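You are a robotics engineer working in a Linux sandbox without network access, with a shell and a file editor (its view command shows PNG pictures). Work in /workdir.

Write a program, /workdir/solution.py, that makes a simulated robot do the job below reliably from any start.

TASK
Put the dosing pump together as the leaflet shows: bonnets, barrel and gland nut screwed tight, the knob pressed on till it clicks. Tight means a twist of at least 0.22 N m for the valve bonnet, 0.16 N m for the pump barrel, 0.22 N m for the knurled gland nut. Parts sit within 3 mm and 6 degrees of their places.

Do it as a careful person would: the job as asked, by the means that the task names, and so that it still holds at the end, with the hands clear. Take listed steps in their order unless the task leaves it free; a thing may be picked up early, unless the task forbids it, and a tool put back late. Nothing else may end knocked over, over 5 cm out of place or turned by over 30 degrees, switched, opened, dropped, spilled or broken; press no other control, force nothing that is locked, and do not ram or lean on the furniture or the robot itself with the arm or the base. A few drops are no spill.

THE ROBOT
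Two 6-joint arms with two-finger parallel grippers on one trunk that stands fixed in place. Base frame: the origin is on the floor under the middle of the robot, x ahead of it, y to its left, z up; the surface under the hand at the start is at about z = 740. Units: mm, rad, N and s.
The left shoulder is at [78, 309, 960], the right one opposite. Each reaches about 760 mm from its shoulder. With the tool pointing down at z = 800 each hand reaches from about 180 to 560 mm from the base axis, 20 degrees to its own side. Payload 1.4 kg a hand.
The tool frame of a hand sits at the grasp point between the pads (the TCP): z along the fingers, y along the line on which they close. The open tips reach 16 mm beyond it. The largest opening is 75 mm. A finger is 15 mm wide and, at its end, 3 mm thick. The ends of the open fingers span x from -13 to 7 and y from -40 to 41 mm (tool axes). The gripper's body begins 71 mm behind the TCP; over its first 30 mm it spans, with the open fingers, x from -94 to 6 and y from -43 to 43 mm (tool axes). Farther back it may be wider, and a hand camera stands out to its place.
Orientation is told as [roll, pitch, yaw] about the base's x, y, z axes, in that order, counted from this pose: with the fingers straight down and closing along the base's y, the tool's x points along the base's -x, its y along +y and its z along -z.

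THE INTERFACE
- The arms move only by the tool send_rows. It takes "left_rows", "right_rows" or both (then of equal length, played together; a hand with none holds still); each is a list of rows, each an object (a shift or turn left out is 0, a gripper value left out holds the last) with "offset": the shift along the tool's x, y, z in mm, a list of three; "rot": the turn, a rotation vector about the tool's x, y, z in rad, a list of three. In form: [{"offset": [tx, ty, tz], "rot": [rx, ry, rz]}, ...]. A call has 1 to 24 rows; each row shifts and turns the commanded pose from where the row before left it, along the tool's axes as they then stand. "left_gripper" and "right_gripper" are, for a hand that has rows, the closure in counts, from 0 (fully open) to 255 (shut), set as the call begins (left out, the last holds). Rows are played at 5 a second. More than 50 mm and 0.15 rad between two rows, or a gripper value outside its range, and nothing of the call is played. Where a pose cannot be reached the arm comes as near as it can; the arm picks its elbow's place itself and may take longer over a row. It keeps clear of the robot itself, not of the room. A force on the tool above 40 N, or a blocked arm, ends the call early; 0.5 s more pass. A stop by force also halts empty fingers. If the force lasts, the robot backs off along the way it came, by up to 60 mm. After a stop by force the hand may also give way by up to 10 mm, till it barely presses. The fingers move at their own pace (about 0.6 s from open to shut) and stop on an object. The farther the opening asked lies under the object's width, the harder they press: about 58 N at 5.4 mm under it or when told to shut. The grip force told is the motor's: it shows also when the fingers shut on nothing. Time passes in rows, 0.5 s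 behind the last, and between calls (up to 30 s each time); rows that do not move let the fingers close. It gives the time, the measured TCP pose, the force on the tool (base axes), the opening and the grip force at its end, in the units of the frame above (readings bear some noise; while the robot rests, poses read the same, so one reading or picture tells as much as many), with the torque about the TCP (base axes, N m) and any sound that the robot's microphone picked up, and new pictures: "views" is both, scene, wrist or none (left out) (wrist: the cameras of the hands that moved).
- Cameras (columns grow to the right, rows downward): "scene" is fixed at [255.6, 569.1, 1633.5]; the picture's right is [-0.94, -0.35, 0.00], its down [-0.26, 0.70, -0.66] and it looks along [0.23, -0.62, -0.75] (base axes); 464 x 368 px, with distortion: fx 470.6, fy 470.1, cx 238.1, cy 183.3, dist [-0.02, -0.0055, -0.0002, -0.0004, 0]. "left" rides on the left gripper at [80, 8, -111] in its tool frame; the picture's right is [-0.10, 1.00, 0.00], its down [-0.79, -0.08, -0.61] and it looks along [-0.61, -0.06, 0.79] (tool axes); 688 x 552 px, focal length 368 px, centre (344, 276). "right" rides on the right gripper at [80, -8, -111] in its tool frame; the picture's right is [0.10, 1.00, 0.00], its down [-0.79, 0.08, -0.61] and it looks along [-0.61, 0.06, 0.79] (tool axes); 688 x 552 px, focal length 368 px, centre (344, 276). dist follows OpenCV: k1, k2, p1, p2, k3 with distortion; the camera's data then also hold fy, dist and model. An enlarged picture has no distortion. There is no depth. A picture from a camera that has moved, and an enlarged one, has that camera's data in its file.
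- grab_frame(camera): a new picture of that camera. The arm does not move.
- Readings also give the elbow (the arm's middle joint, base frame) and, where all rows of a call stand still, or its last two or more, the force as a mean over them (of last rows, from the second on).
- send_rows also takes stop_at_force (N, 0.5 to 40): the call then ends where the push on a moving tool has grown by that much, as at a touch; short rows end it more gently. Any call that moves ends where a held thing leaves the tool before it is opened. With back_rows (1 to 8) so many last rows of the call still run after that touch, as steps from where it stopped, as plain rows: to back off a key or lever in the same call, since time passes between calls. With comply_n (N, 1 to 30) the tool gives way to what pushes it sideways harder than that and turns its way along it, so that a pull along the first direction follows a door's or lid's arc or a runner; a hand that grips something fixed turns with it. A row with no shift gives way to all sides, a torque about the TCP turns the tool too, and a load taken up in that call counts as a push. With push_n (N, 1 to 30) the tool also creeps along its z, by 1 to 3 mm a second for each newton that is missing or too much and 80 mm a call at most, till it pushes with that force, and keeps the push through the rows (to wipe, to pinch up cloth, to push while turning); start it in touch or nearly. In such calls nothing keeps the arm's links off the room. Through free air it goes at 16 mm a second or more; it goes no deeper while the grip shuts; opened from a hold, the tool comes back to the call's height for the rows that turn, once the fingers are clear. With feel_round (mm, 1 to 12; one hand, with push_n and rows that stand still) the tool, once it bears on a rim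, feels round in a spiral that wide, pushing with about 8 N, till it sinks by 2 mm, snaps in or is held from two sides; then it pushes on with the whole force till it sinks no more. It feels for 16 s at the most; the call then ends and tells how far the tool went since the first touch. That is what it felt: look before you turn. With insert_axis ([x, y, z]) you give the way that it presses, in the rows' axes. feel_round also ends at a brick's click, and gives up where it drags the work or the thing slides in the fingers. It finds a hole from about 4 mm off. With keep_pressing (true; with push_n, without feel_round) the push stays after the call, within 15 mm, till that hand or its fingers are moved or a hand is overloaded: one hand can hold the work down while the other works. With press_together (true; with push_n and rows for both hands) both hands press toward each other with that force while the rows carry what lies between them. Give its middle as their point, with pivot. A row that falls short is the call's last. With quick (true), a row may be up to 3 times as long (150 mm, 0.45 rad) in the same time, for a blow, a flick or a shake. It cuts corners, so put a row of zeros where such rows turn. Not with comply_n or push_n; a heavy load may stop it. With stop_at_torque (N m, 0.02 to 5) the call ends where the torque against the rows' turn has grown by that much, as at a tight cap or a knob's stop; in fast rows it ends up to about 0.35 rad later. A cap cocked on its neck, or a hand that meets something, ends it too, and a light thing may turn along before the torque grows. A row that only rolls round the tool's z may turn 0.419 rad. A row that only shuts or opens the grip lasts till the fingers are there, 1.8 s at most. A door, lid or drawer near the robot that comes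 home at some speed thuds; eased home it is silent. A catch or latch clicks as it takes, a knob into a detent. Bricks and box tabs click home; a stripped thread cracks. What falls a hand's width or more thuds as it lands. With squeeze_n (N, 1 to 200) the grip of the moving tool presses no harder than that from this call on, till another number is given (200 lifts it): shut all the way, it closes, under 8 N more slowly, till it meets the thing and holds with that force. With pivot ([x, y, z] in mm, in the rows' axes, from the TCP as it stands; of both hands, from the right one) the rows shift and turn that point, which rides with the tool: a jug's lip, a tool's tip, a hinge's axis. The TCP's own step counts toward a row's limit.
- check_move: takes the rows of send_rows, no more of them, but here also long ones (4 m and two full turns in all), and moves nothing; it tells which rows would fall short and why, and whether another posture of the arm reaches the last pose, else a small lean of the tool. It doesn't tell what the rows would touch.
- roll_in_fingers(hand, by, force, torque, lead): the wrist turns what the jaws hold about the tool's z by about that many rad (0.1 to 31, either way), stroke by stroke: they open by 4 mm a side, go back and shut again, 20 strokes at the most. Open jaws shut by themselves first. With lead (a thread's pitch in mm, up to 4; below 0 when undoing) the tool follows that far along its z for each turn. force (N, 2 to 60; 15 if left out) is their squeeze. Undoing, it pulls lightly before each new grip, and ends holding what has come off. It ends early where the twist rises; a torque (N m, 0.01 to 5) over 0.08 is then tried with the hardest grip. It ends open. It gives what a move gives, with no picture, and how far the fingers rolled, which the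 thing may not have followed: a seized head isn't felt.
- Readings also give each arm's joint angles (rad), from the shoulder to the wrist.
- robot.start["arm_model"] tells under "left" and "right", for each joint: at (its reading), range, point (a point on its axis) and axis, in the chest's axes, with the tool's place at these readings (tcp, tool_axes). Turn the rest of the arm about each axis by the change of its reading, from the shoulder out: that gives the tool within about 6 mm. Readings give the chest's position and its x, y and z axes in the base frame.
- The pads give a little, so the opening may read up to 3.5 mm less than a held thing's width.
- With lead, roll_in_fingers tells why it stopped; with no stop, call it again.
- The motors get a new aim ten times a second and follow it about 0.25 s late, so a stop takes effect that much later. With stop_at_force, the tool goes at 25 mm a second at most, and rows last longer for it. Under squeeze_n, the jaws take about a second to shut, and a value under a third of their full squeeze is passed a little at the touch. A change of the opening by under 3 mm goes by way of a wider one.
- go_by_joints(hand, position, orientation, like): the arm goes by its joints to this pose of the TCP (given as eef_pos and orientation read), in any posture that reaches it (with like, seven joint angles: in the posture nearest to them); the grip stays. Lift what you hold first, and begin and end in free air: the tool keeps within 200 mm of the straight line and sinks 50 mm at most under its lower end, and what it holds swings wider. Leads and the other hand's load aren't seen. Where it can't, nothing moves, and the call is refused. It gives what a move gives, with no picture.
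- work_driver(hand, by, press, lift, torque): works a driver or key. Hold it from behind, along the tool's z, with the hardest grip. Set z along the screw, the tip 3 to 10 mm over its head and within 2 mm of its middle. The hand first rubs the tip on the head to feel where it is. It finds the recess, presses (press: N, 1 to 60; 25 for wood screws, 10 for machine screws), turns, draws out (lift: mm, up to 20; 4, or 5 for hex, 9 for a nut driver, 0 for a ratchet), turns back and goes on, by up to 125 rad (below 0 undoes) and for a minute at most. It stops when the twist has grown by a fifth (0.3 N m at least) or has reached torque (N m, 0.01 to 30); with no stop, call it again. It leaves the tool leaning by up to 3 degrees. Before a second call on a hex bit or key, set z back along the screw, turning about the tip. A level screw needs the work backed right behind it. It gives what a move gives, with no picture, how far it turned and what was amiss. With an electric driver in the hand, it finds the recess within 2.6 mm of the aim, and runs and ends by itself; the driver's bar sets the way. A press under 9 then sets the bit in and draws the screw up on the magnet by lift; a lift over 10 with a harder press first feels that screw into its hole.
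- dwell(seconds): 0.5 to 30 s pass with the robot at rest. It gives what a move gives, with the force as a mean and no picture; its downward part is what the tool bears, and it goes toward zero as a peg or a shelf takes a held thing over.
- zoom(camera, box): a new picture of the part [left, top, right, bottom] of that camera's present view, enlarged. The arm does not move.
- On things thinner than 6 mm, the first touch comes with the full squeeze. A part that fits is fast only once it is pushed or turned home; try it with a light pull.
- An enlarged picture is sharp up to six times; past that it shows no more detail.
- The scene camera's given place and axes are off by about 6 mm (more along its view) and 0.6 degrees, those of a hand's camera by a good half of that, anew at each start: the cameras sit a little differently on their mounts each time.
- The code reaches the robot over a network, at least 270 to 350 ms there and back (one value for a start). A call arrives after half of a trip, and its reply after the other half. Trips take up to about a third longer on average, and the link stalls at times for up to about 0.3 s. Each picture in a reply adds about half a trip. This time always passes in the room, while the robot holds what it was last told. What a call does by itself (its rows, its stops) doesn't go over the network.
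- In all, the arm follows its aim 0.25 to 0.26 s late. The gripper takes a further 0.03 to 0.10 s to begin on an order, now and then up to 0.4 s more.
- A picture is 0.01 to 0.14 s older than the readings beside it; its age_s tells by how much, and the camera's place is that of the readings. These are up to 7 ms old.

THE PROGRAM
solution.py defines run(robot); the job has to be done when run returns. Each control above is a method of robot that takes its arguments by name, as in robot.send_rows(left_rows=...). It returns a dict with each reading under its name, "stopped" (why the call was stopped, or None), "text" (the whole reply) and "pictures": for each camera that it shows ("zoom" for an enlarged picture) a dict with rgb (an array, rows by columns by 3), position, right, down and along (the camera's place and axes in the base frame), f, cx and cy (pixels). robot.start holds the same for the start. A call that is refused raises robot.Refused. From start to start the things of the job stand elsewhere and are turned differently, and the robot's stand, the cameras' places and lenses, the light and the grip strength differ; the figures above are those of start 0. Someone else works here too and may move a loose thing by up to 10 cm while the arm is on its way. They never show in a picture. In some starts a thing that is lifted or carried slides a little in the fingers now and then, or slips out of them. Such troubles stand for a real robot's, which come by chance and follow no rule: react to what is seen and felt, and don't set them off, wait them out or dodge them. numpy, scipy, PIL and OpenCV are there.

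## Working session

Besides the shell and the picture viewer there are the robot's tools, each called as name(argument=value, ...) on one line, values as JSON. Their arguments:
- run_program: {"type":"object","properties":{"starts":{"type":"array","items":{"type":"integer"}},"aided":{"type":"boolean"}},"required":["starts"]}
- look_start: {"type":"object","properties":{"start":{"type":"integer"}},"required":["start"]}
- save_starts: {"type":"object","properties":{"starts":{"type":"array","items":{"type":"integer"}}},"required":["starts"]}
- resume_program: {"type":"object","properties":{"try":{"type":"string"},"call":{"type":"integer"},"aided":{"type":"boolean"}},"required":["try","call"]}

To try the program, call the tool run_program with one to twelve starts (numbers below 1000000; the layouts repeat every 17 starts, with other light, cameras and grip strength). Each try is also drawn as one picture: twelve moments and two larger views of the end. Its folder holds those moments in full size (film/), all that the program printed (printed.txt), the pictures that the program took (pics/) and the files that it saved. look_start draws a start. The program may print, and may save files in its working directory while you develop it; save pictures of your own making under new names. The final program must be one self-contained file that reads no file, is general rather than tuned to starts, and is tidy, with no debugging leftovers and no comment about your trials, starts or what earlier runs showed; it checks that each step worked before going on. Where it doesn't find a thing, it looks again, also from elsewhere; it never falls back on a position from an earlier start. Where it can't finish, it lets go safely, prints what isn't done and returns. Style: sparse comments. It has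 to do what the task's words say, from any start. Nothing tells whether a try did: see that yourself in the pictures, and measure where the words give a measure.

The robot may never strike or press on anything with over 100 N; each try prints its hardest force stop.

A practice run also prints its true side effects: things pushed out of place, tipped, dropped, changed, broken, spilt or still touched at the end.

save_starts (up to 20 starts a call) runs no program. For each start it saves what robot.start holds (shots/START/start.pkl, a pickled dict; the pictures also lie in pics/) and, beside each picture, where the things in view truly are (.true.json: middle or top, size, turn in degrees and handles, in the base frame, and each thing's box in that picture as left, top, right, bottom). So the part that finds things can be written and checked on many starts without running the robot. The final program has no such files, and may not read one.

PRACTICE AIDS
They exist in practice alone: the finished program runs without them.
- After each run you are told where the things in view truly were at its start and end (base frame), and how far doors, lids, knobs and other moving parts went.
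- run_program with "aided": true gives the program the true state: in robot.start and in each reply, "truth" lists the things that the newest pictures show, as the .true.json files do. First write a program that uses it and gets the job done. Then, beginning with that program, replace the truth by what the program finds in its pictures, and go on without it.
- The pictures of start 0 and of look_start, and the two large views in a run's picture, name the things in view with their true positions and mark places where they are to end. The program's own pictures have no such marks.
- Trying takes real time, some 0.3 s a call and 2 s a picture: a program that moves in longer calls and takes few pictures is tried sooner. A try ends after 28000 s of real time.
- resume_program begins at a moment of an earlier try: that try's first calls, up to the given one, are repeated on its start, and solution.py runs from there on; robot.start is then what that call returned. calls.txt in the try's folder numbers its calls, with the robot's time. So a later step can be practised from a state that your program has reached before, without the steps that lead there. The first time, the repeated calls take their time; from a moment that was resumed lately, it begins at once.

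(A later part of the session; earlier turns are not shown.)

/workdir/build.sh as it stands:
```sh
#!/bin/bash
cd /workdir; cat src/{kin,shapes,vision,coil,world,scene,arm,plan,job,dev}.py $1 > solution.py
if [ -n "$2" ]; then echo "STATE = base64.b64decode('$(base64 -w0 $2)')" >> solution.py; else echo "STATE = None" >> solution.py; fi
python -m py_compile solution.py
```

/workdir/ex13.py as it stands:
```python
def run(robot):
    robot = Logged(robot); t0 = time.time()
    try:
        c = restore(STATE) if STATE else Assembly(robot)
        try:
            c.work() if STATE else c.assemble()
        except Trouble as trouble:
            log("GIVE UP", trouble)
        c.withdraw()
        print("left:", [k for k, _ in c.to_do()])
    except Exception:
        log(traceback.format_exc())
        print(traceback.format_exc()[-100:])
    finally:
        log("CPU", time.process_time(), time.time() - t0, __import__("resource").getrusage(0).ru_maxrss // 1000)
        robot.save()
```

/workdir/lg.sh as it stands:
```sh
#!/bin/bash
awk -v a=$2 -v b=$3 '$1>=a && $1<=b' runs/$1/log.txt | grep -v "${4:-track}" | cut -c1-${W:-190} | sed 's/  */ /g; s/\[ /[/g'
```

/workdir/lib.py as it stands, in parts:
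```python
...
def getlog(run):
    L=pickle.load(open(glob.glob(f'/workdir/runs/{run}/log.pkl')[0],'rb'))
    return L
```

```bash
cd /workdir && W=420 ./lg.sh 026_start15 0 100 | head -50; echo; W=420 ./lg.sh 026_start14 0 100 | head -40
```

```text
20 spring? [484.26 -40.3 752. ] 0.66 [485.7 -40.91 747.72] [0.04 -0.04 1. ]
22 spring? [476.03 161. 752. ] 0.04 [494.35 169.63 713.84] [0.94 -0.08 0.33]
26 spring? [464.37 -122.84 752. ] 0.65 [469.85 -124.1 742.94] [0.04 0. 1. ]
26 [('boss', [527.0, -198.0, 789.0]), ('port', [527.0, -119.0, 788.0]), ('port', [527.0, -275.0, 788.0]), ('ring', [637.0, -184.0, 744.0]), ('poppet', [356.0, -50.0, 756.0]), ('seat', [681.0, 71.0, 748.0]), ('bush', [744.0, -566.0, 747.0]), ('knob', [532.0, -413.0, 751.0]), ('seat', [392.0, -146.0, 748.0]), ('piston', [641.0, -397.0, 792.0]), ('poppet', [651.0, 0.0, 755.0]), ('bonnet', [349.0, -230.0, 775.0]), ('barr
26 CHECKPOINT
27 fetch bush inf inf 0
27 drag bush 4.25 right [0.82 -0.32 -0.47] [-0.43 -0.89 -0.15] [-65.24 25.36 0. ]
30 above [-0.31 0.03 7. ] [([752.0, -570.0, 748.0], -82.0, 0)]
32 dragged [9.06 -3.51 -3.19] [2.7, -1.4, -0.4] [([709.0, -550.0, 748.0], -82.0, 0)]
33 TROUBLE the bush can't be reached
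39 SEARCH bush [744.84 -566.95 747.34]
42 stray? bush 0.81 1.07 [705.44 -547.56 744.28] [0. 0. 1.]
42 fetch bush 5.91 2.64 10
42 take bush [698.06 -548.19 747.44] 1.61 right [53. -21.25 0. ]
45 down [-0.79 1.19 1.67]
46 shut 36.50 58.20
50 load bush 0.80 [0.16 0.25 0.37] [-0.03 0.07 0.04]
50 hover [-3.38 -3.84 -3.76] [46.77 53.26]
51 gate [-1.08 -0.34 -1.85] [0.02 -0.33 -0.28 0.66 0.08 -0.32]
52 reading [1.53 2.07 0.88]
55 set down bush True [0.62 0.26 0.38] [([381.0, 29.0, 748.0], -13.0, 0)]
55 fetch bush 0.17 inf 62
55 take bush [372.15 32.33 747.85] 0.17 right [15. 46.78 0. ]
58 down [1.69 0.36 2.76]
59 down [-0.24 0.18 -0.94]
60 shut 37.00 58.10
63 load bush 0.69 [0.88 0.1 -1.74] [-0.1 -0.37 0.03]
63 hover [-4. -1.87 0.81] [46.77 15.14]
64 gate [-0.39 -0.92 -1.76] [0.13 -0.15 -0.17 0.17 0.14 -0.17]
65 reading [-0.41 0.11 1.11]
68 set down bush True [0.46 0.12 0.14] [([379.0, 26.0, 748.0], -13.0, 0)]

21 spring? [242.49 336.59 752. ] 0.73 [243.63 341.71 742.17] [0.06 0.02 1. ]
23 spring? [348.24 396.97 752. ] 0.62 [350.22 398.73 742.31] [0.03 0.01 1. ]
23 [('boss', [446.0, 376.0, 790.0]), ('port', [501.0, 320.0, 788.0]), ('port', [392.0, 431.0, 788.0]), ('knob', [639.0, 193.0, 751.0]), ('ring', [649.0, 386.0, 744.0]), ('nut', [711.0, 39.0, 752.0]), ('seat', [434.0, 267.0, 748.0]), ('bush', [520.0, 505.0, 747.0]), ('seat', [352.0, 236.0, 749.0]), ('poppet', [345.0, 471.0, 755.0]), ('piston', [723.0, 274.0, 791.0]), ('barrel', [497.0, 159.0, 780.0]), ('bonnet', [438.
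23 CHECKPOINT
24 fetch nut 7.87 4.35 6
24 take nut [710.7 38.87 752.47] 2.70 left [55. -21.87 0. ]
27 down [2.54 -0.55 7.04]
28 down [0.22 1.14 -1.49]
29 shut 48.60 53.10
32 load nut 0.64 [-1.38 0.67 4.17] [-0.43 0.02 0.62]
32 hover [-2.66 2.98 -2.18] [43.24 55.78]
33 gate [0.43 -0.32 -0.26] [0.22 0.03 0.05 0.08 0.47 0.27]
34 reading [0.69 0.8 0.24]
37 set down nut True [-0.15 0.09 0.11] [([329.0, 318.0, 752.0], -31.0, 0)]
37 fetch nut 0.04 inf 47
37 take nut [325.54 315.89 752.61] 0.04 left [15. 13.42 0. ]
40 down [-0.26 0.6 0.14]
41 shut 49.00 52.90
44 load nut 0.73 [-0.02 -0.02 -0.79] [-0.42 0.16 0.11]
44 hover [0.38 -0.43 -0.25] [-19.44 15.29]
45 gate [-0.67 0.26 -0.3 ] [-0.16 0.05 -0.19 0.08 -0.31 -0.13]
46 reading [-0.99 0.81 0.4 ]
49 set down nut True [-0.01 -0.37 0.04] [([403.0, 183.0, 752.0], -64.0, 0)]
```

```bash
cd /workdir && ./build.sh ex13.py
```

```text
(no output)
```

run_program(starts=[20,6,15,14,0], aided=true)

```text
start 20: the program ran to its end; ended at 1980 s after 497 calls; force stops 0; side effects: none; picture: runs/027_start20/film.png
truly, at the start (base frame, mm): valve seat middle [467.0, 116.0, 748.0], turned 145.0 degrees; poppet middle [447.0, -117.0, 755.0], turned 103.0 degrees; valve spring middle [293.0, 105.0, 748.0], turned -136.0 degrees; valve seat middle [514.0, 222.0, 748.0], turned 41.0 degrees; poppet middle [325.0, 29.0, 755.0], turned -141.0 degrees; valve spring middle [309.0, 75.0, 747.0], turned 114.0 degrees; seal ring middle [532.0, 157.0, 744.0], turned -14.0 degrees; piston middle [712.0, -46.0, 792.0], turned -100.0 degrees; guide bush middle [681.0, 31.0, 748.0], turned -51.0 degrees; valve bonnet middle [367.0, -148.0, 775.0], turned 60.0 degrees; valve bonnet middle [587.0, 34.0, 775.0],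 turned 108.0 degrees; pump barrel middle [567.0, -202.0, 780.0], turned -94.0 degrees; knurled gland nut middle [667.0, -291.0, 752.0], turned -151.0 degrees; rod knob middle [310.0, -28.0, 751.0], turned 19.0 degrees; leaflet middle [701.0, 251.0, 873.0], turned -49.0 degrees
truly, at the end (base frame, mm): piston middle [449.0, 24.0, 854.0], turned -60.0 degrees; guide bush middle [449.0, 24.0, 863.0], turned -72.0 degrees; valve bonnet middle [394.0, 80.0, 818.0], turned 75.0 degrees; valve bonnet middle [504.0, -30.0, 818.0], turned 90.0 degrees; pump barrel middle [449.0, 25.0, 823.0], turned -65.0 degrees; knurled gland nut middle [449.0, 25.0, 863.0], turned -119.0 degrees; rod knob middle [449.0, 24.0, 907.0], turned 38.0 degrees
left: []

start 6: the program ran to its end; ended at 2554 s after 593 calls; force stops 0; side effects: none; picture: runs/027_start6/film.png
truly, at the start (base frame, mm): valve seat middle [457.0, 105.0, 748.0], turned -117.0 degrees; poppet middle [339.0, -53.0, 755.0], turned -100.0 degrees; valve spring middle [301.0, 52.0, 748.0], turned -16.0 degrees; valve seat middle [571.0, 47.0, 748.0], turned -77.0 degrees; poppet middle [484.0, 215.0, 755.0], turned 109.0 degrees; valve spring middle [192.0, 320.0, 748.0], turned 152.0 degrees; seal ring middle [351.0, -139.0, 744.0], turned 159.0 degrees; piston middle [740.0, -149.0, 792.0], turned -171.0 degrees; guide bush middle [505.0, 144.0, 748.0], turned -78.0 degrees; valve bonnet middle [400.0, 380.0, 775.0], turned -105.0 degrees; valve bonnet middle [395.0, 271.0, 775.0], turned 164.0 degrees; pump barrel middle [435.0, -72.0, 780.0], turned 96.0 degrees; knurled gland nut middle [633.0, -89.0, 752.0], turned 18.0 degrees; rod knob middle [487.0, -171.0, 751.0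], turned 175.0 degrees; leaflet middle [691.0, 249.0, 873.0], turned -43.0 degrees
truly, at the end (base frame, mm): piston middle [449.0, 25.0, 854.0], turned -140.0 degrees; guide bush middle [450.0, 25.0, 863.0], turned -96.0 degrees; valve bonnet middle [504.0, -30.0, 818.0], turned -163.0 degrees; valve bonnet middle [394.0, 80.0, 818.0], turned 127.0 degrees; pump barrel middle [449.0, 25.0, 823.0], turned 105.0 degrees; knurled gland nut middle [449.0, 25.0, 863.0], turned 29.0 degrees; rod knob middle [448.0, 25.0, 907.0], turned -161.0 degrees
left: []

start 15: the program ran to its end; ended at 1913 s after 480 calls; force stops 0; side effects: none; picture: runs/027_start15/film.png
truly, at the start (base frame, mm): valve seat middle [690.0, 67.0, 748.0], turned 177.0 degrees; poppet middle [659.0, -3.0, 755.0], turned 8.0 degrees; valve spring middle [494.0, -43.0, 748.0], turned -142.0 degrees; valve seat middle [400.0, -149.0, 748.0], turned 126.0 degrees; poppet middle [365.0, -53.0, 755.0], turned -175.0 degrees; valve spring middle [476.0, -128.0, 748.0], turned -105.0 degrees; seal ring middle [646.0, -187.0, 744.0], turned -156.0 degrees; piston middle [649.0, -400.0, 792.0], turned 70.0 degrees; guide bush middle [752.0, -570.0, 748.0], turned -82.0 degrees; valve bonnet middle [505.0, 239.0, 775.0], turned 0.0 degrees; valve bonnet middle [357.0, -233.0, 775.0], turned 99.0 degrees; pump barrel middle [415.0, -517.0, 780.0], turned 169.0 degrees; knurled gland nut middle [493.0, -492.0, 752.0], turned -96.0 degrees; rod knob middle [540.0, -415.0, 751.0], turned -138.0 degrees
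truly, at the end (base frame, mm): valve seat middle [534.0, -122.0, 796.0], turned 156.0 degrees; poppet middle [535.0, -122.0, 806.0], turned 13.0 degrees; valve spring middle [536.0, -123.0, 822.0], turned 170.0 degrees; valve seat middle [534.0, -278.0, 796.0], turned 104.0 degrees; poppet middle [535.0, -278.0, 806.0], turned 147.0 degrees; valve spring middle [535.0, -278.0, 822.0], turned -101.0 degrees; seal ring middle [535.0, -200.0, 798.0], turned -154.0 degrees; piston middle [535.0, -200.0, 854.0], turned 92.0 degrees; guide bush middle [536.0, -201.0, 863.0], turned -51.0 degrees; valve bonnet middle [535.0, -122.0, 818.0], turned -67.0 degrees; valve bonnet middle [535.0, -278.0, 818.0], turned 81.0 degrees; knurled gland nut middle [535.0, -200.0, 863.0], turned -70.0 degrees; rod knob middle [534.0, -200.0, 907.0], turned -112.0 degrees
left: []

start 14: the program ran to its end; ended at 1923 s after 472 calls; force stops 0; side effects: none; picture: runs/027_start14/film.png
truly, at the start (base frame, mm): valve seat middle [356.0, 237.0, 748.0], turned -20.0 degrees; poppet middle [348.0, 670.0, 755.0], turned 133.0 degrees; valve spring middle [245.0, 342.0, 748.0], turned -8.0 degrees; valve seat middle [438.0, 269.0, 748.0], turned -101.0 degrees; poppet middle [346.0, 472.0, 755.0], turned -30.0 degrees; valve spring middle [351.0, 400.0, 748.0], turned -137.0 degrees; seal ring middle [652.0, 390.0, 744.0], turned 43.0 degrees; piston middle [728.0, 278.0, 792.0], turned -145.0 degrees; guide bush middle [522.0, 509.0, 748.0], turned 64.0 degrees; valve bonnet middle [438.0, 563.0, 775.0], turned 123.0 degrees; valve bonnet middle [281.0, 747.0, 775.0], turned -167.0 degrees; pump barrel middle [502.0, 161.0, 780.0], turned 138.0 degrees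; knurled gland nut middle [718.0, 43.0, 752.0], turned -96.0 degrees; rod knob middle [644.0, 197.0, 751.0], turned -83.0 degrees
truly, at the end (base frame, mm): piston middle [449.0, 379.0, 854.0], turned -147.0 degrees; guide bush middle [449.0, 378.0, 863.0], turned 70.0 degrees; valve bonnet middle [504.0, 323.0, 818.0], turned 82.0 degrees; valve bonnet middle [394.0, 433.0, 818.0], turned 142.0 degrees; pump barrel middle [449.0, 378.0, 823.0], turned 169.0 degrees; knurled gland nut middle [449.0, 378.0, 863.0], turned -87.0 degrees; rod knob middle [449.0, 379.0, 907.0], turned -61.0 degrees; leaflet middle [596.0, 656.0, 873.0], turned -42.0 degrees
left: []

start 0: the program ran to its end; ended at 1766 s after 483 calls; force stops 0; side effects: none; picture: runs/027_start0/film.png
truly, at the start (base frame, mm): valve seat middle [382.0, 29.0, 748.0], turned -52.0 degrees; valve spring middle [321.0, 52.0, 748.0], turned 102.0 degrees; valve seat middle [611.0, -128.0, 748.0], turned 37.0 degrees; poppet middle [384.0, 81.0, 755.0], turned 91.0 degrees; valve spring middle [585.0, 90.0, 748.0], turned 163.0 degrees; seal ring middle [583.0, -260.0, 744.0], turned -148.0 degrees; piston middle [366.0, -261.0, 792.0], turned 98.0 degrees; guide bush middle [573.0, -7.0, 748.0], turned 117.0 degrees; valve bonnet middle [342.0, 158.0, 775.0], turned 86.0 degrees; valve bonnet middle [658.0, 173.0, 775.0], turned 162.0 degrees; pump barrel middle [537.0, -167.0, 780.0], turned -19.0 degrees; knurled gland nut middle [416.0, -181.0, 752.0], turned -114.0 degrees; rod knob middle [389.0, -57.0, 751.0], turned 104.0 degrees
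truly, at the end (base frame, mm): seal ring middle [485.0, -1.0, 798.0], turned -108.0 degrees; piston middle [484.0, -1.0, 854.0], turned 126.0 degrees; guide bush middle [484.0, 0.0, 863.0], turned 81.0 degrees; valve bonnet middle [485.0, 78.0, 818.0], turned 77.0 degrees; valve bonnet middle [485.0, -78.0, 818.0], turned 123.0 degrees; pump barrel middle [485.0, 0.0, 823.0], turned 1.0 degrees; knurled gland nut middle [485.0, 0.0, 863.0], turned -106.0 degrees; rod knob middle [483.0, -1.0, 907.0], turned 103.0 degrees
left: []
```

```bash
cd /workdir; for s in 20 6 15 14 0; do echo == $s; grep "TROUBLE\|screwed\|GIVE\|CPU\|STOP\|SLID\|MOVED\|SEARCH\|shielded\|drag" runs/027_start$s/log.txt | cut -c1-170; done; ls runs/027_start0
```

```text
== 20
179 STOP stopped in row 4 (right hand): the torque grew by the amount asked; the commanded pose is now the measured one []
188 STOP stopped in row 9 (right hand): the torque grew by the amount asked; the commanded pose is now the measured one []
194   screwed 719.23 True
229 STOP stopped in row 4 (left hand): the torque grew by the amount asked; the commanded pose is now the measured one []
252 STOP stopped in row 1 (left hand): the held thing left the tool; the commanded pose is now the measured one []
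266 STOP stopped in row 4 (left hand): the torque grew by the amount asked; the commanded pose is now the measured one []
274   screwed 915.24 True
333 STOP stopped in row 10 (left hand): the torque grew by the amount asked; the commanded pose is now the measured one []
341 STOP stopped in row 3 (left hand): the torque grew by the amount asked; the commanded pose is now the measured one []
348   screwed 729.08 True
362    SLID
390 TROUBLE the fingers don't get round the bush
476   screwed 728.03 True
497 CPU 431.96 2773.98 573
== 6
37 SEARCH spring None
186 SEARCH spring None
217 STOP None ["left hand out of reach, approached as far as the arm can: row 9 (row 9: the arm would meet the robot's body; short by 8.0 mm and 0.052 rad)"]
217 TROUBLE the left arm was stopped: out of reach
280 STOP stopped in row 13 (left hand): the torque grew by the amount asked; the commanded pose is now the measured one []
289   screwed 727.64 True
337 STOP stopped in row 16 (right hand): the torque grew by the amount asked; the commanded pose is now the measured one []
343   screwed 732.98 True
403 STOP stopped in row 6 (left hand): the torque grew by the amount asked; the commanded pose is now the measured one []
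411 STOP stopped in row 10 (left hand): the torque grew by the amount asked; the commanded pose is now the measured one []
417   screwed 738.33 True
476 TROUBLE the fingers don't get round the nut
485 TROUBLE the fingers don't get round the nut
504 TROUBLE the nut doesn't go in
513    SLID
513 TROUBLE the nut has slid in the fingers
547 STOP stopped in row 4 (left hand): the torque grew by the amount asked; the commanded pose is now the measured one []
562 STOP stopped in row 22 (left hand): the torque grew by the amount asked; the commanded pose is now the measured one []
570   screwed 727.92 True
593 CPU 750.90 3385.19 717
== 15
25 shielded bush inf inf
31 TROUBLE the fingers don't get round the seat
68 TROUBLE the fingers don't get round the poppet
183 STOP stopped in row 20 (right hand): the torque grew by the amount asked; the commanded pose is now the measured one []
190   screwed 723.78 True
233 STOP stopped in row 12 (right hand): the torque grew by the amount asked; the commanded pose is now the measured one []
241 STOP stopped in row 4 (right hand): the torque grew by the amount asked; the commanded pose is now the measured one []
249   screwed 739.78 True
307 STOP stopped in row 4 (right hand): the torque grew by the amount asked; the commanded pose is now the measured one []
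315 STOP stopped in row 6 (right hand): the torque grew by the amount asked; the commanded pose is now the measured one []
322   screwed 720.15 True
339 drag bush 4.31 right [ 0.82 -0.32 -0.47] [ 0.28  0.95 -0.15] [-65.25  25.34   0.  ]
344   dragged [ 7.13 -1.63 -3.41] [2.9, -1.2, 0.2] [([703.0, -550.0, 748.0], -84.0, 0)]
345 TROUBLE the bush can't be reached
346 SEARCH bush [ 743.95 -565.73  746.59]
406 STOP stopped in row 5 (right hand): the torque grew by the amount asked; the commanded pose is now the measured one []
428 STOP stopped in row 6 (right hand): the torque grew by the amount asked; the commanded pose is now the measured one []
443 STOP stopped in row 22 (right hand): the torque grew by the amount asked; the commanded pose is now the measured one []
451 STOP stopped in row 6 (right hand): the torque grew by the amount asked; the commanded pose is now the measured one []
460   screwed 743.69 True
480 CPU 466.68 2635.15 545
== 14
23 SEARCH poppet None
153 STOP stopped in row 22 (left hand): the held thing left the tool; the commanded pose is now the measured one []
167 STOP stopped in row 4 (left hand): the torque grew by the amount asked; the commanded pose is now the measured one []
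175 STOP stopped in row 8 (left hand): the torque grew by the amount asked; the commanded pose is now the measured one []
182   screwed 945.58 True
225 STOP stopped in row 12 (left hand): the torque grew by the amount asked; the commanded pose is now the measured one []
233   screwed 728.76 True
238 TROUBLE the ring isn't where it was
239 SEARCH ring [648.78 385.03 743.05]
255 TROUBLE the ring doesn't go in
266 TROUBLE the ring doesn't go in
326 STOP stopped in row 9 (left hand): the torque grew by the amount asked; the commanded pose is now the measured one []
334 STOP stopped in row 4 (left hand): the torque grew by the amount asked; the commanded pose is now the measured one []
340   screwed 723.78 True
437 STOP stopped in row 10 (left hand): the torque grew by the amount asked; the commanded pose is now the measured one []
445 STOP stopped in row 5 (left hand): the torque grew by the amount asked; the commanded pose is now the measured one []
453   screwed 739.24 True
472 CPU 486.92 2712.67 523
== 0
159 STOP stopped in row 12 (left hand): the torque grew by the amount asked; the commanded pose is now the measured one []
167 STOP stopped in row 6 (left hand): the torque grew by the amount asked; the commanded pose is now the measured one []
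172 STOP None ["left hand out of reach, approached as far as the arm can: row 1 (row 1: the arm can't take that pose from this posture; short by 0.0 mm and 0.07 rad)"]
172 TROUBLE the left arm was stopped: out of reach
185 STOP stopped in row 3 (left hand): the torque grew by the amount asked; the commanded pose is now the measured one []
192   screwed 2.63 True
239 STOP stopped in row 19 (right hand): the torque grew by the amount asked; the commanded pose is now the measured one []
244 STOP None ["right hand out of reach, approached as far as the arm can: row 1 (row 1: the arm can't take that pose from this posture; short by 0.0 mm and 0.052 rad)"]
244 TROUBLE the right arm was stopped: out of reach
254 STOP stopped in row 3 (right hand): the torque grew by the amount asked; the commanded pose is now the measured one []
261   screwed 1.88 True
304 STOP stopped in row 3 (right hand): the torque grew by the amount asked; the commanded pose is now the measured one []
318 STOP stopped in row 3 (right hand): the torque grew by the amount asked; the commanded pose is now the measured one []
332 STOP stopped in row 3 (right hand): the torque grew by the amount asked; the commanded pose is now the measured one []
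346 STOP stopped in row 3 (right hand): the torque grew by the amount asked; the commanded pose is now the measured one []
355 STOP stopped in row 9 (right hand): the torque grew by the amount asked; the commanded pose is now the measured one []
359   screwed 718.65 True
433 STOP stopped in row 3 (right hand): the torque grew by the amount asked; the commanded pose is now the measured one []
447 STOP stopped in row 5 (right hand): the torque grew by the amount asked; the commanded pose is now the measured one []
455 STOP stopped in row 10 (right hand): the torque grew by the amount asked; the commanded pose is now the measured one []
461   screwed 740.07 True
483 CPU 323.38 2549.02 544
calls.txt
dumps.pkl
film
film.png
log.pkl
log.txt
pics
printed.txt
solution.py
state_114.pkl
state_172.pkl
state_192.pkl
state_22.pkl
state_244.pkl
state_261.pkl
state_278.pkl
state_359.pkl
state_375.pkl
state_38.pkl
state_389.pkl
state_461.pkl
state_479.pkl
state_55.pkl
state_68.pkl
state_83.pkl
state_97.pkl
```

View /workdir/runs/027_start6/film.png

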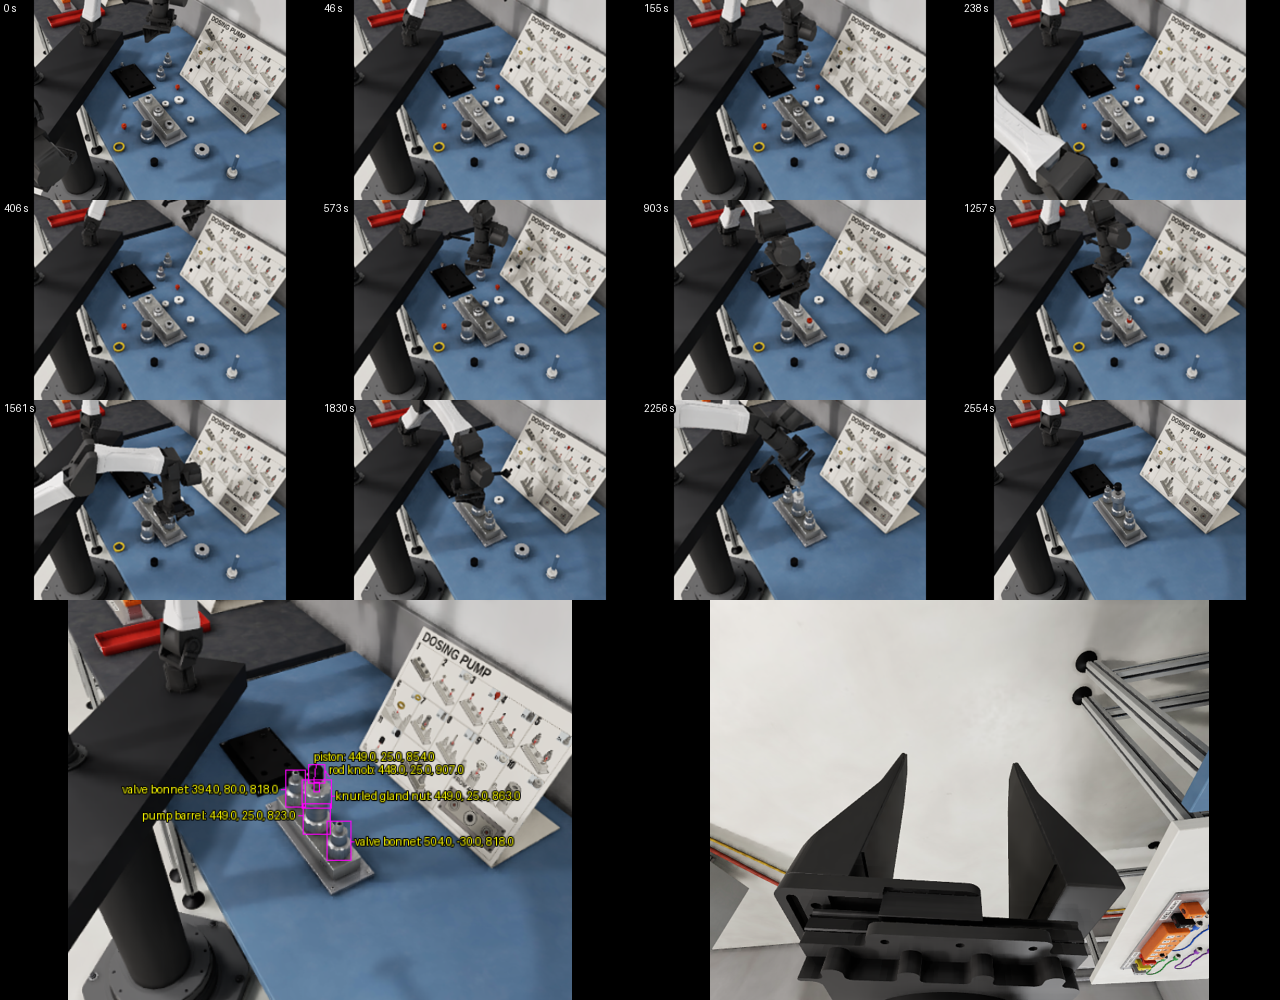

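```bash
cd /workdir && ./lg.sh 027_start20 246 275 | cut -c1-170; echo; ./lg.sh 027_start14 148 183 | cut -c1-170
```

```text
246 turn [230. 225.75] [-0.82 1.33 0.73] [1.3, -1.3, 1.4] [-0.05, 0.1, 0.06]
250 shut 41.30 27.20 [-0.33 2.17 -3.54]
251 turn [88. 84.68] [21.15 -1.35 1.49] [1.7, 1.2, 0.3] [0.05, 0.04, 0.02]
252 STOP stopped in row 1 (left hand): the held thing left the tool; the commanded pose is now the measured one []
252 turn [176. 84.82] [25.73 -2.17 1.67] [-0.4, -0.4, 1.0] [-0.01, 0.01, 0.02]
253 turn [86.32 85.34] [22.19 -4.66 1.37] [2.7, 0.1, 1.2] [0.07, 0.05, 0.05]
254 turn [87.32 86.13] [22.18 -4.62 1.36] [1.5, 0.8, -0.9] [-0.03, 0.05, 0.0]
255 turn [88.32 87.45] [22.22 -4.76 1.46] [1.9, 0.7, 0.0] [0.0, 0.0, 0.04]
256 turn [89.32 88.36] [22.18 -4.81 1.47] [1.1, 0.8, -0.5] [-0.06, -0.02, 0.03]
257 turn [90.32 89.22] [22.24 -4.76 1.48] [1.8, -0.2, -0.3] [0.03, 0.02, 0.04]
258 turn [91.32 90.41] [22.59 -4.91 1.7 ] [2.3, 0.0, 0.3] [0.02, 0.04, 0.05]
259 turn [92.32 91.2 ] [22.62 -5.11 1.8 ] [4.4, -0.9, 2.9] [0.0, 0.06, 0.07]
260 turn [180.32 180.01] [21.44 -17.71 3.69] [3.7, -4.6, -1.0] [0.11, 0.09, 0.1]
261 turn [230. 231.52] [6.55 -26.72 5.25] [1.3, -6.3, 0.7] [0.31, -0.08, 0.11]
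265 shut 41.40 27.50 [-0.74 -0.21 -1.79]
266 STOP stopped in row 4 (left hand): the torque grew by the amount asked; the commanded pose is now the measured one []
266 turn [88. 4.88] [0.41 -1.15 2.68] [2.2, -1.7, 2.6] [0.08, 0.14, -0.37]
267 turn [6.38 3.41] [0.58 -0.48 1.06] [2.8, -1.4, 3.7] [0.16, 0.47, -0.06]
268 turn [7.38 3.48] [0.58 -0.44 1.1 ] [0.1, -0.6, 1.6] [0.04, 0.2, 0.05]
269 turn [8.38 3.49] [0.53 -0.42 1.01] [-0.5, -0.6, 2.1] [-0.04, 0.13, 0.17]
270 turn [9.38 3.63] [0.42 -0.4 1.03] [-1.0, 0.1, 1.2] [-0.03, 0.11, 0.26]
271 turn [10.38 3.81] [0.59 -0.28 0.85] [-1.9, 0.3, 1.4] [0.0, 0.24, 0.44]
274 screwed 915.24 True
274 sits? bonnet True [-0.13 0.18 -0.16] 0.36 [([394.0, 80.0, 818.0], 75.0, 0)]
274 CHECKPOINT
274 fetch ring 1.41 inf 26
274 take ring [529.34 156.62 743.89] 1.41 left [15. -17. 0.]

148 turn [230. 229.36] [0.94 -1.83 0.7 ] [0.7, -1.5, 1.8] [0.02, -0.04, 0.05]
152 shut 41.40 26.80 [-1.78 3.73 -4.25]
153 STOP stopped in row 22 (left hand): the held thing left the tool; the commanded pose is now the measured one []
153 turn [88. 86.51] [21.3 11.52 1.41] [-0.3, 0.9, -0.2] [-0.05, 0.04, -0.02]
154 turn [88.01 86.68] [19.62 9.84 0.95] [3.8, 1.6, 3.3] [-0.05, 0.04, 0.02]
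155 turn [89.01 87.81] [19.82 9.72 1.03] [0.0, 1.7, -1.0] [0.02, 0.01, 0.04]
156 turn [90.01 88.61] [19.7 9.8 1.03] [3.7, 1.4, 1.6] [-0.04, 0.04, 0.03]
157 turn [91.01 90.09] [19.92 9.68 1.01] [0.5, 1.9, 0.4] [-0.01, -0.02, 0.03]
158 turn [92.01 90.89] [19.8 9.66 1.02] [5.7, 1.7, 3.1] [0.02, 0.06, 0.06]
159 turn [93.01 91.58] [19.78 9.54 1.12] [1.7, 2.3, 0.8] [-0.05, 0.07, 0.06]
160 turn [94.01 92.89] [19.88 9.52 1.11] [2.2, 1.8, 0.5] [-0.04, 0.05, 0.01]
161 turn [182.01 181.85] [27.63 -4.1 4.37] [7.0, -1.5, 0.1] [0.03, 0.13, 0.03]
162 turn [230. 231.3] [23.51 -17.67 6.66] [6.4, -3.3, 0.5] [0.15, 0.08, 0.04]
166 shut 41.40 26.10 [0.04 -0.07 -2.77]
167 STOP stopped in row 4 (left hand): the torque grew by the amount asked; the commanded pose is now the measured one []
167 turn [88. 4.49] [0.17 2.41 3.01] [1.6, -0.3, 2.9] [0.06, -0.25, -0.3]
168 turn [5.99 3.24] [-0.19 1.35 1.22] [2.1, 2.2, 4.5] [-0.1, 0.31, -0.07]
169 turn [6.99 3.39] [-0.21 0.27 1.32] [-1.6, 0.7, 1.5] [-0.09, -0.04, 0.0]
170 turn [7.99 3.49] [-0.4 -0.14 1.22] [-1.9, 0.0, 1.9] [-0.06, -0.05, 0.08]
171 turn [8.99 3.57] [-0.4 0.23 1.23] [-1.8, -0.4, 0.8] [-0.06, 0.07, 0.31]
172 turn [9.99 3.84] [-0.45 0.82 1.35] [-3.4, -0.1, 0.8] [-0.06, -0.06, 0.36]
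173 turn [10.99 4.74] [-0.32 0.33 1.15] [-1.0, -1.1, 1.5] [-0.07, 0.08, 0.37]
174 turn [11.99 6.13] [0.04 1.07 1.25] [-2.3, 0.7, 1.9] [-0.1, 0.1, 0.37]
175 STOP stopped in row 8 (left hand): the torque grew by the amount asked; the commanded pose is now the measured one []
175 turn [99.99 26.99] [1.17 0.79 2.14] [0.5, 1.4, 2.8] [-0.03, -0.08, -0.19]
176 turn [28.49 25.28] [0.58 0.73 0.81] [3.3, 0.9, 1.3] [-0.05, 0.29, 0.09]
177 turn [29.49 25.47] [0.19 0.04 0.9 ] [-2.3, -0.7, 0.1] [-0.03, -0.11, 0.28]
178 turn [30.49 25.48] [0.41 0. 0.96] [-2.3, -0.5, 0.6] [-0.03, -0.1, 0.35]
179 turn [31.49 25.57] [0.27 0.6 0.97] [-1.1, -0.1, 1.7] [-0.02, 0.14, 0.43]
182 screwed 945.58 True
182 sits? bonnet True [-0.24 0.38 -1.02] 0.23 [([504.0, 323.0, 818.0], 82.0, 0)]
182 CHECKPOINT
182 fetch bonnet 0.04 inf 37
182 take bonnet [281.19 746.71 776. ] 0.04 left [20. 63.66 0. ]
```

```bash
cd /workdir && for r in "20 383 395" "6 468 493" "15 25 36" "15 62 73"; do set -- $r; echo "== $1"; ./lg.sh 027_start$1 $2 $3 | grep -v "CHECK\|sits" | cut -c1-170; done; echo; ./lg.sh 027_start14 234 280 | grep -v CHECK | cut -c1-150
```

```text
== 20
384 fetch bush 5.17 2.51 12
384 take bush [678.22 31.73 746.05] 1.32 left [53. -23.47 0. ]
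389 down [-0.56 2.21 1.19]
390 down [-3.45 1.29 -6.89]
390 TROUBLE the fingers don't get round the bush
395 fetch bush 4.88 2.16 12
395 take bush [678.17 31.64 746.05] 1.02 left [53. -23.47 0. ]
== 6
470 fetch nut 1.12 inf 25
470 take nut [621.76 -91.87 751.43] 0.90 right [35. 20.33 0. ]
475 down [-0.65 3.17 -1.31]
476 down [-1.66 0.21 -4.99]
476 TROUBLE the fingers don't get round the nut
481 fetch nut 0.83 inf 25
481 take nut [621.72 -91.84 751.43] 0.61 right [35. 20.33 0. ]
484 down [-1.46 -0.1 -4.6 ]
485 down [-1.08 -0.21 -4.49]
485 TROUBLE the fingers don't get round the nut
491 fetch nut 1.83 inf 25
491 take nut [621.72 -91.77 751.43] 1.61 right [35. 20.34 0. ]
== 15
25 spring? [462.27 -119.78 752. ] 0.67 [468.1 -123.81 742.74] [0.03 0.02 1. ]
25 [('boss', [525.0, -197.0, 790.0]), ('port', [525.0, -119.0, 788.0]), ('port', [525.0, -275.0, 788.0]), ('ring', [635.0, -183.0, 744.0]), ('poppet', [354.0, -49.0, 755.
25 shielded bush inf inf
25 fetch seat 4.36 2.61 13
25 take seat [678.6 71.25 748.3 ] 2.28 left [45. -20.29 0. ]
30 down [-3.77 1.26 -6.19]
31 down [4.54 -1.55 6.46]
31 TROUBLE the fingers don't get round the seat
34 fetch seat 4.13 2.66 13
34 take seat [678.67 71.63 748.16] 2.04 left [45. -20.25 0. ]
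== 15
64 fetch poppet 4.11 5.87 22
64 take poppet [648.46 1.02 754.27] 2.11 right [45. 17.08 0. ]
67 down [2.15 1.55 6.22]
68 down [-1.63 -1.61 -6.4 ]
68 TROUBLE the fingers don't get round the poppet
73 fetch poppet 4.13 5.88 22
73 take poppet [648.51 1.01 754.28] 2.13 right [45. 17.08 0. ]

238 TROUBLE the ring isn't where it was
239 SEARCH ring [648.78 385.03 743.05]
241 stray? ring 0.85 1.33 [716. 395.27 742.07] [0.01 -0. 1. ]
241 fetch ring 5.32 5.51 11
241 take ring [714.04 394.86 743.87] 3.29 left [45. 8.25 0. ]
244 down [0.78 -1.46 -0.33]
245 shut 36.30 53.20
248 load ring 0.69 [-5.47 -0.22 7.31] [0.2 0.85 -0.2 ]
248 hover [-0.25 -2.07 -1.6 ] [25.98 45.63]
249 gate [-0.42 0.07 0.08] [-0. 0.09 -0.21 0.21 0.01 0.03]
250 reading [8.09 2.36 7.03]
251 reading [-4.76 -1.39 5.3 ]
252 reading [6.09 1.81 6.94]
253 pushed [6.21 1.93 6.65] [-1.3, -0.9, 6.9]
255 load ring 0.71 [-4.06 -0.29 6.24] [-0.96 0.28 1.01]
255 seen [7.37 2.97 8.2 ] [-0.2, -0.9, 2.8] [([463.0, 384.0, 805.0], 41.0, 2)]
255 TROUBLE the ring doesn't go in
258 load ring 0.67 [-4.36 -0.32 7.1 ] [0.73 0.24 -0.77]
258 hover [-1.03 -1.86 -2.17] [25.99 46. ]
259 gate [0.76 0.39 0.65] [-0.13 -0.14 0.59 -0.8 -0.4 -0.16]
260 reading [6.21 1.46 7.01]
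262 reading [-3.64 -0.64 5.71]
263 reading [5.26 1.75 6.79]
264 pushed [5.16 1.95 6.5 ] [-1.1, -1.1, 5.2]
266 load ring 0.71 [-3.62 -0.3 5.56] [-0.97 0.05 1.03]
266 seen [6.03 2.74 7.92] [-1.0, -0.5, 3.1] [([461.0, 384.0, 805.0], 41.0, 2)]
266 TROUBLE the ring doesn't go in
269 load ring 0.72 [-3.04 -0.49 5.04] [0.37 -0.24 -0.4 ]
269 hover [-2.53 -0.06 -2.91] [-11.46 46.87]
270 gate [0.02 0.39 -0.61] [0.08 -0.2 -0.09 0.35 0.09 0.06]
271 reading [3.34 -0.3 1.46]
274 set down ring True [3.58 -1.04 0.37] [([443.0, 227.0, 744.0], 3.0, 0)]
274 fetch ring 1.21 inf 41
274 take ring [436.92 223.66 744.27] 1.21 left [15. -26.45 0. ]
277 down [1.24 -0.2 1.97]
278 shut 37.70 52.60
```

```bash
cd /workdir && export OMP_NUM_THREADS=1 && ./lg.sh 027_start6 0 60 | grep "spring\|SEARCH" | cut -c1-150; ./lg.sh 027_start6 180 245 | grep -v "CHECK" | cut -c1-150; python - <<'E'
from lib import *
for run,r in (('027_start20',range(246,254)),('027_start14',range(149,155)),('027_start0',range(169,174))):
    L=getlog(run)
    for i in r:
        n,kw,e=L[i]; h='left'
        print(i,n,len(kw.get('left_rows',[])),kw.get('left_gripper'),e['t'],e[h+'_eef_pos'],e[h+'_gripper_width'],e[h+'_finger_force'],np.degrees(e[h+'_joint angles']).round(),[l for l in e['text'].split('\n') if 'heard' in l])
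E
```

```text
20 spring? [289.43 49.44 752. ] 0.75 [292.39 47.62 737.78] [-0.16 0.17 0.97]
22 spring? [579. 453.82 752. ] 0.15 [631.89 459.57 696.56] [-0.72 0.7 -0.01]
24 spring? [285.37 166.6 752. ] 0.23 [284.54 168.04 765.09] [-0.03 -0. 1. ]
26 spring? [325.77 206.25 752. ] 0.22 [323.85 206.82 764.99] [-0.06 -0.01 1. ]
28 spring? [551.69 425.38 752. ] 0.08 [572.67 429.14 740.58] [0.6 0.76 0.24]
30 spring? [282.9 247.75 752. ] 0.00 [285.54 245.15 718.87] [0.13 0.12 0.98]
32 spring? [353.83 43. 752. ] 0.21 [346.8 60.18 752.82] [0.75 0.66 0.02]
34 spring? [570.87 444.51 752. ] 0.15 [620.41 458.15 713.24] [-0.72 0.69 -0.01]
37 spring? [451.5 -296.77 752. ] 0.13 [446.94 -296.15 757.66] [0.77 0.63 0.11]
37 SEARCH spring None
40 spring? [714.86 -532.64 752. ] 0.17 [748.66 -555.63 724.84] [0.75 0.66 -0.07]
42 spring? [729.7 -522.61 752. ] 0.20 [746.04 -526.05 743.63] [0.59 0.8 0.1 ]
45 spring? [706.4 -550.18 752. ] 0.21 [690.95 -547.74 760.16] [0.35 0.93 0.07]
48 spring? [717.77 -176.69 752. ] 0.14 [716.23 -166.12 764.11] [0.26 0.95 0.2 ]
53 spring? [474.76 34.11 752. ] 0.16 [475.83 40.61 749.06] [0.75 0.65 -0.1 ]
58 spring? [506.56 -88.35 752. ] 0.05 [509.88 -88.83 729.83] [0.63 0.77 0.04]
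60 spring? [732.23 -517.51 752. ] 0.19 [754.39 -533.45 733.57] [0.74 0.67 -0.06]
180 sits? spring True [0.08 0.56 -0.04] 2.01 [([394.0, 80.0, 822.0], -1.0, 0)]
182 sits? spring False [0. 0. 0.] False [([394.0, 80.0, 822.0], -1.0, 0)]
184 sits? spring False [0. 0. 0.] False [([394.0, 80.0, 822.0], -1.0, 0)]
186 sits? spring False [0. 0. 0.] False [([394.0, 80.0, 822.0], -1.0, 0)]
186 SEARCH spring None
191 spring? [699.59 -182.66 752. ] 0.11 [735.73 -171.32 742.24] [0.27 0.96 0.02]
194 spring? [711.62 -546.72 752. ] 0.21 [695.23 -548.22 757.94] [0.37 0.93 0.1 ]
196 spring? [729.44 -527.16 752. ] 0.23 [717.56 -525.22 758.38] [0.29 0.95 0.09]
198 spring? [747.4 -507.89 752. ] 0.13 [760.68 -523.99 732.49] [0.69 0.72 -0.01]
201 spring? [526.25 -50.79 752. ] 0.20 [545.01 -42.77 754.36] [-0.76 0.64 0.12]
203 spring? [526.86 -67.27 752. ] 0.13 [512.1 -94.16 774.47] [-0.66 0.74 0.13]
205 spring? [539.96 -33.32 752. ] 0.20 [542.98 -45.21 759.52] [-0.78 0.6 0.16]
210 spring? [353.26 107.52 752. ] 0.09 [371.02 101.29 752.18] [-0.12 0.04 0.99]
216 spring? [179.69 320.3 752. ] 0.77 [184.55 323.51 736.13] [-0.03 -0.16 0.99]
216 fetch spring 7.41 6.70 8
216 take spring [181.96 322.88 747.99] 5.40 left [-20. -34.38 0. ]
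217 STOP None ["left hand out of reach, approached as far as the arm can: row 9 (row 9: the arm would meet the robot's body; short by 8.0 mm and 0.052
217 TROUBLE the left arm was stopped: out of reach
218 fetch spring 8.11 7.50 8
218 take spring [181.96 322.88 747.99] 6.93 left [-30. 40.62 0. ]
223 down [-1.46 -0.48 2.41]
224 down [-1.56 -0.45 2.1 ]
225 shut 12.10 58.00
229 load spring 0.27 [-3.94 -0.94 6.68] [4.07 0.22 2.63]
230 load spring 0.31 [-2.79 -0.82 5.03] [4.2 1.33 2.74]
230 hover [0. -0.44 -0.39] [-152.36 -30.43]
231 gate [-0.22 1.32 -1. ] [0.1 0.17 -0.49 0.14 0.16 0.62]
232 reading [-0.88 1.25 0.42]
232 seen [-0.88 1.25 0.42] [-0.5, 0.4, -0.4] [([505.0, -30.0, 824.0], -42.0, 1)]
235 sits? spring True [-0.75 1.03 -0.21] 11.83 [([505.0, -30.0, 822.0], -43.0, 0)]
238 sits? spring True [-0.63 0.86 1.14] 2.72 [([505.0, -30.0, 822.0], -43.0, 0)]
238 fetch bonnet 0.00 inf 53
238 take bonnet [385.91 270.45 775.1 ] 0.00 left [15. -5.18 0. ]
242 down [-0.66 -0.82 0.21]
243 shut 27.80 58.00
246 send_rows 14 None 1004.3 [393.6, 72.3, 806.2] 41.3 26.8 [  41.   34.    0.  101.   43.   91. -104.] []
247 send_rows 3 71 1005.9 [394.7, 71.3, 806.4] 54.5 0.1 [  41.   34.    0.  101.   43.   91. -105.] []
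248 send_rows 18 None 1010.7 [394.0, 78.6, 805.8] 54.5 0.1 [35. 45.  0. 82. 51. 91. -9.] []
249 send_rows 24 None 1016.4 [391.4, 76.6, 805.4] 54.5 0.1 [ 28.  33.   0. 103.  42.  91. 109.] []
250 send_rows 6 255 1019.1 [391.3, 76.7, 805.4] 41.3 27.2 [ 28.  33.   0. 104.  42.  91. 110.] []
251 send_rows 22 None 1025.7 [416.9, 75.3, 803.2] 14.7 2.8 [30. 44.  0. 84. 46. 92. 27.] []
252 send_rows 22 None 1026.7 [420.6, 72.1, 803.5] 0.1 42.1 [30. 44.  0. 83. 45. 91. 27.] []
253 send_rows 4 None 1028.4 [417.7, 72.0, 803.0] 0.1 41.6 [30. 44.  0. 83. 45. 91. 26.] []
149 send_rows 3 71 652.2 [501.1, 320.8, 801.2] 53.5 0.0 [   3.   43.    0.   87.   50.   90. -107.] []
150 send_rows 18 None 656.7 [499.3, 326.5, 805.4] 53.5 0.0 [-2. 56.  0. 61. 63. 91. -9.] []
151 send_rows 24 None 662.2 [501.5, 327.4, 801.5] 53.5 0.2 [ -8.  43.   0.  87.  51.  91. 111.] []
152 send_rows 6 255 664.9 [502.5, 327.8, 801.3] 41.4 26.8 [ -8.  43.   0.  87.  50.  92. 112.] []
153 send_rows 22 None 671.1 [528.7, 334.5, 801.2] 1.3 0.0 [-6. 57.  0. 61. 57. 92. 27.] []
154 send_rows 3 None 672.5 [527.0, 332.8, 800.7] 0.1 41.0 [-6. 57.  0. 61. 57. 92. 27.] []
169 send_rows 3 None 703.0 [485.3, 76.6, 802.4] 40.9 28.9 [24. 58.  0. 59. 60. 93. 55.] []
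170 send_rows 3 None 704.4 [484.9, 76.4, 802.3] 40.9 28.9 [24. 58.  0. 59. 60. 93. 55.] []
171 send_rows 3 None 705.9 [484.6, 76.5, 802.2] 40.9 28.8 [25. 58.  0. 58. 60. 93. 55.] []
172 send_rows 3 71 707.6 [485.4, 76.4, 802.8] 55.0 0.0 [24. 58.  0. 58. 60. 93. 55.] []
173 send_rows 3 27 709.3 [485.4, 76.5, 802.7] 66.8 0.2 [24. 58.  0. 58. 60. 93. 55.] []
```

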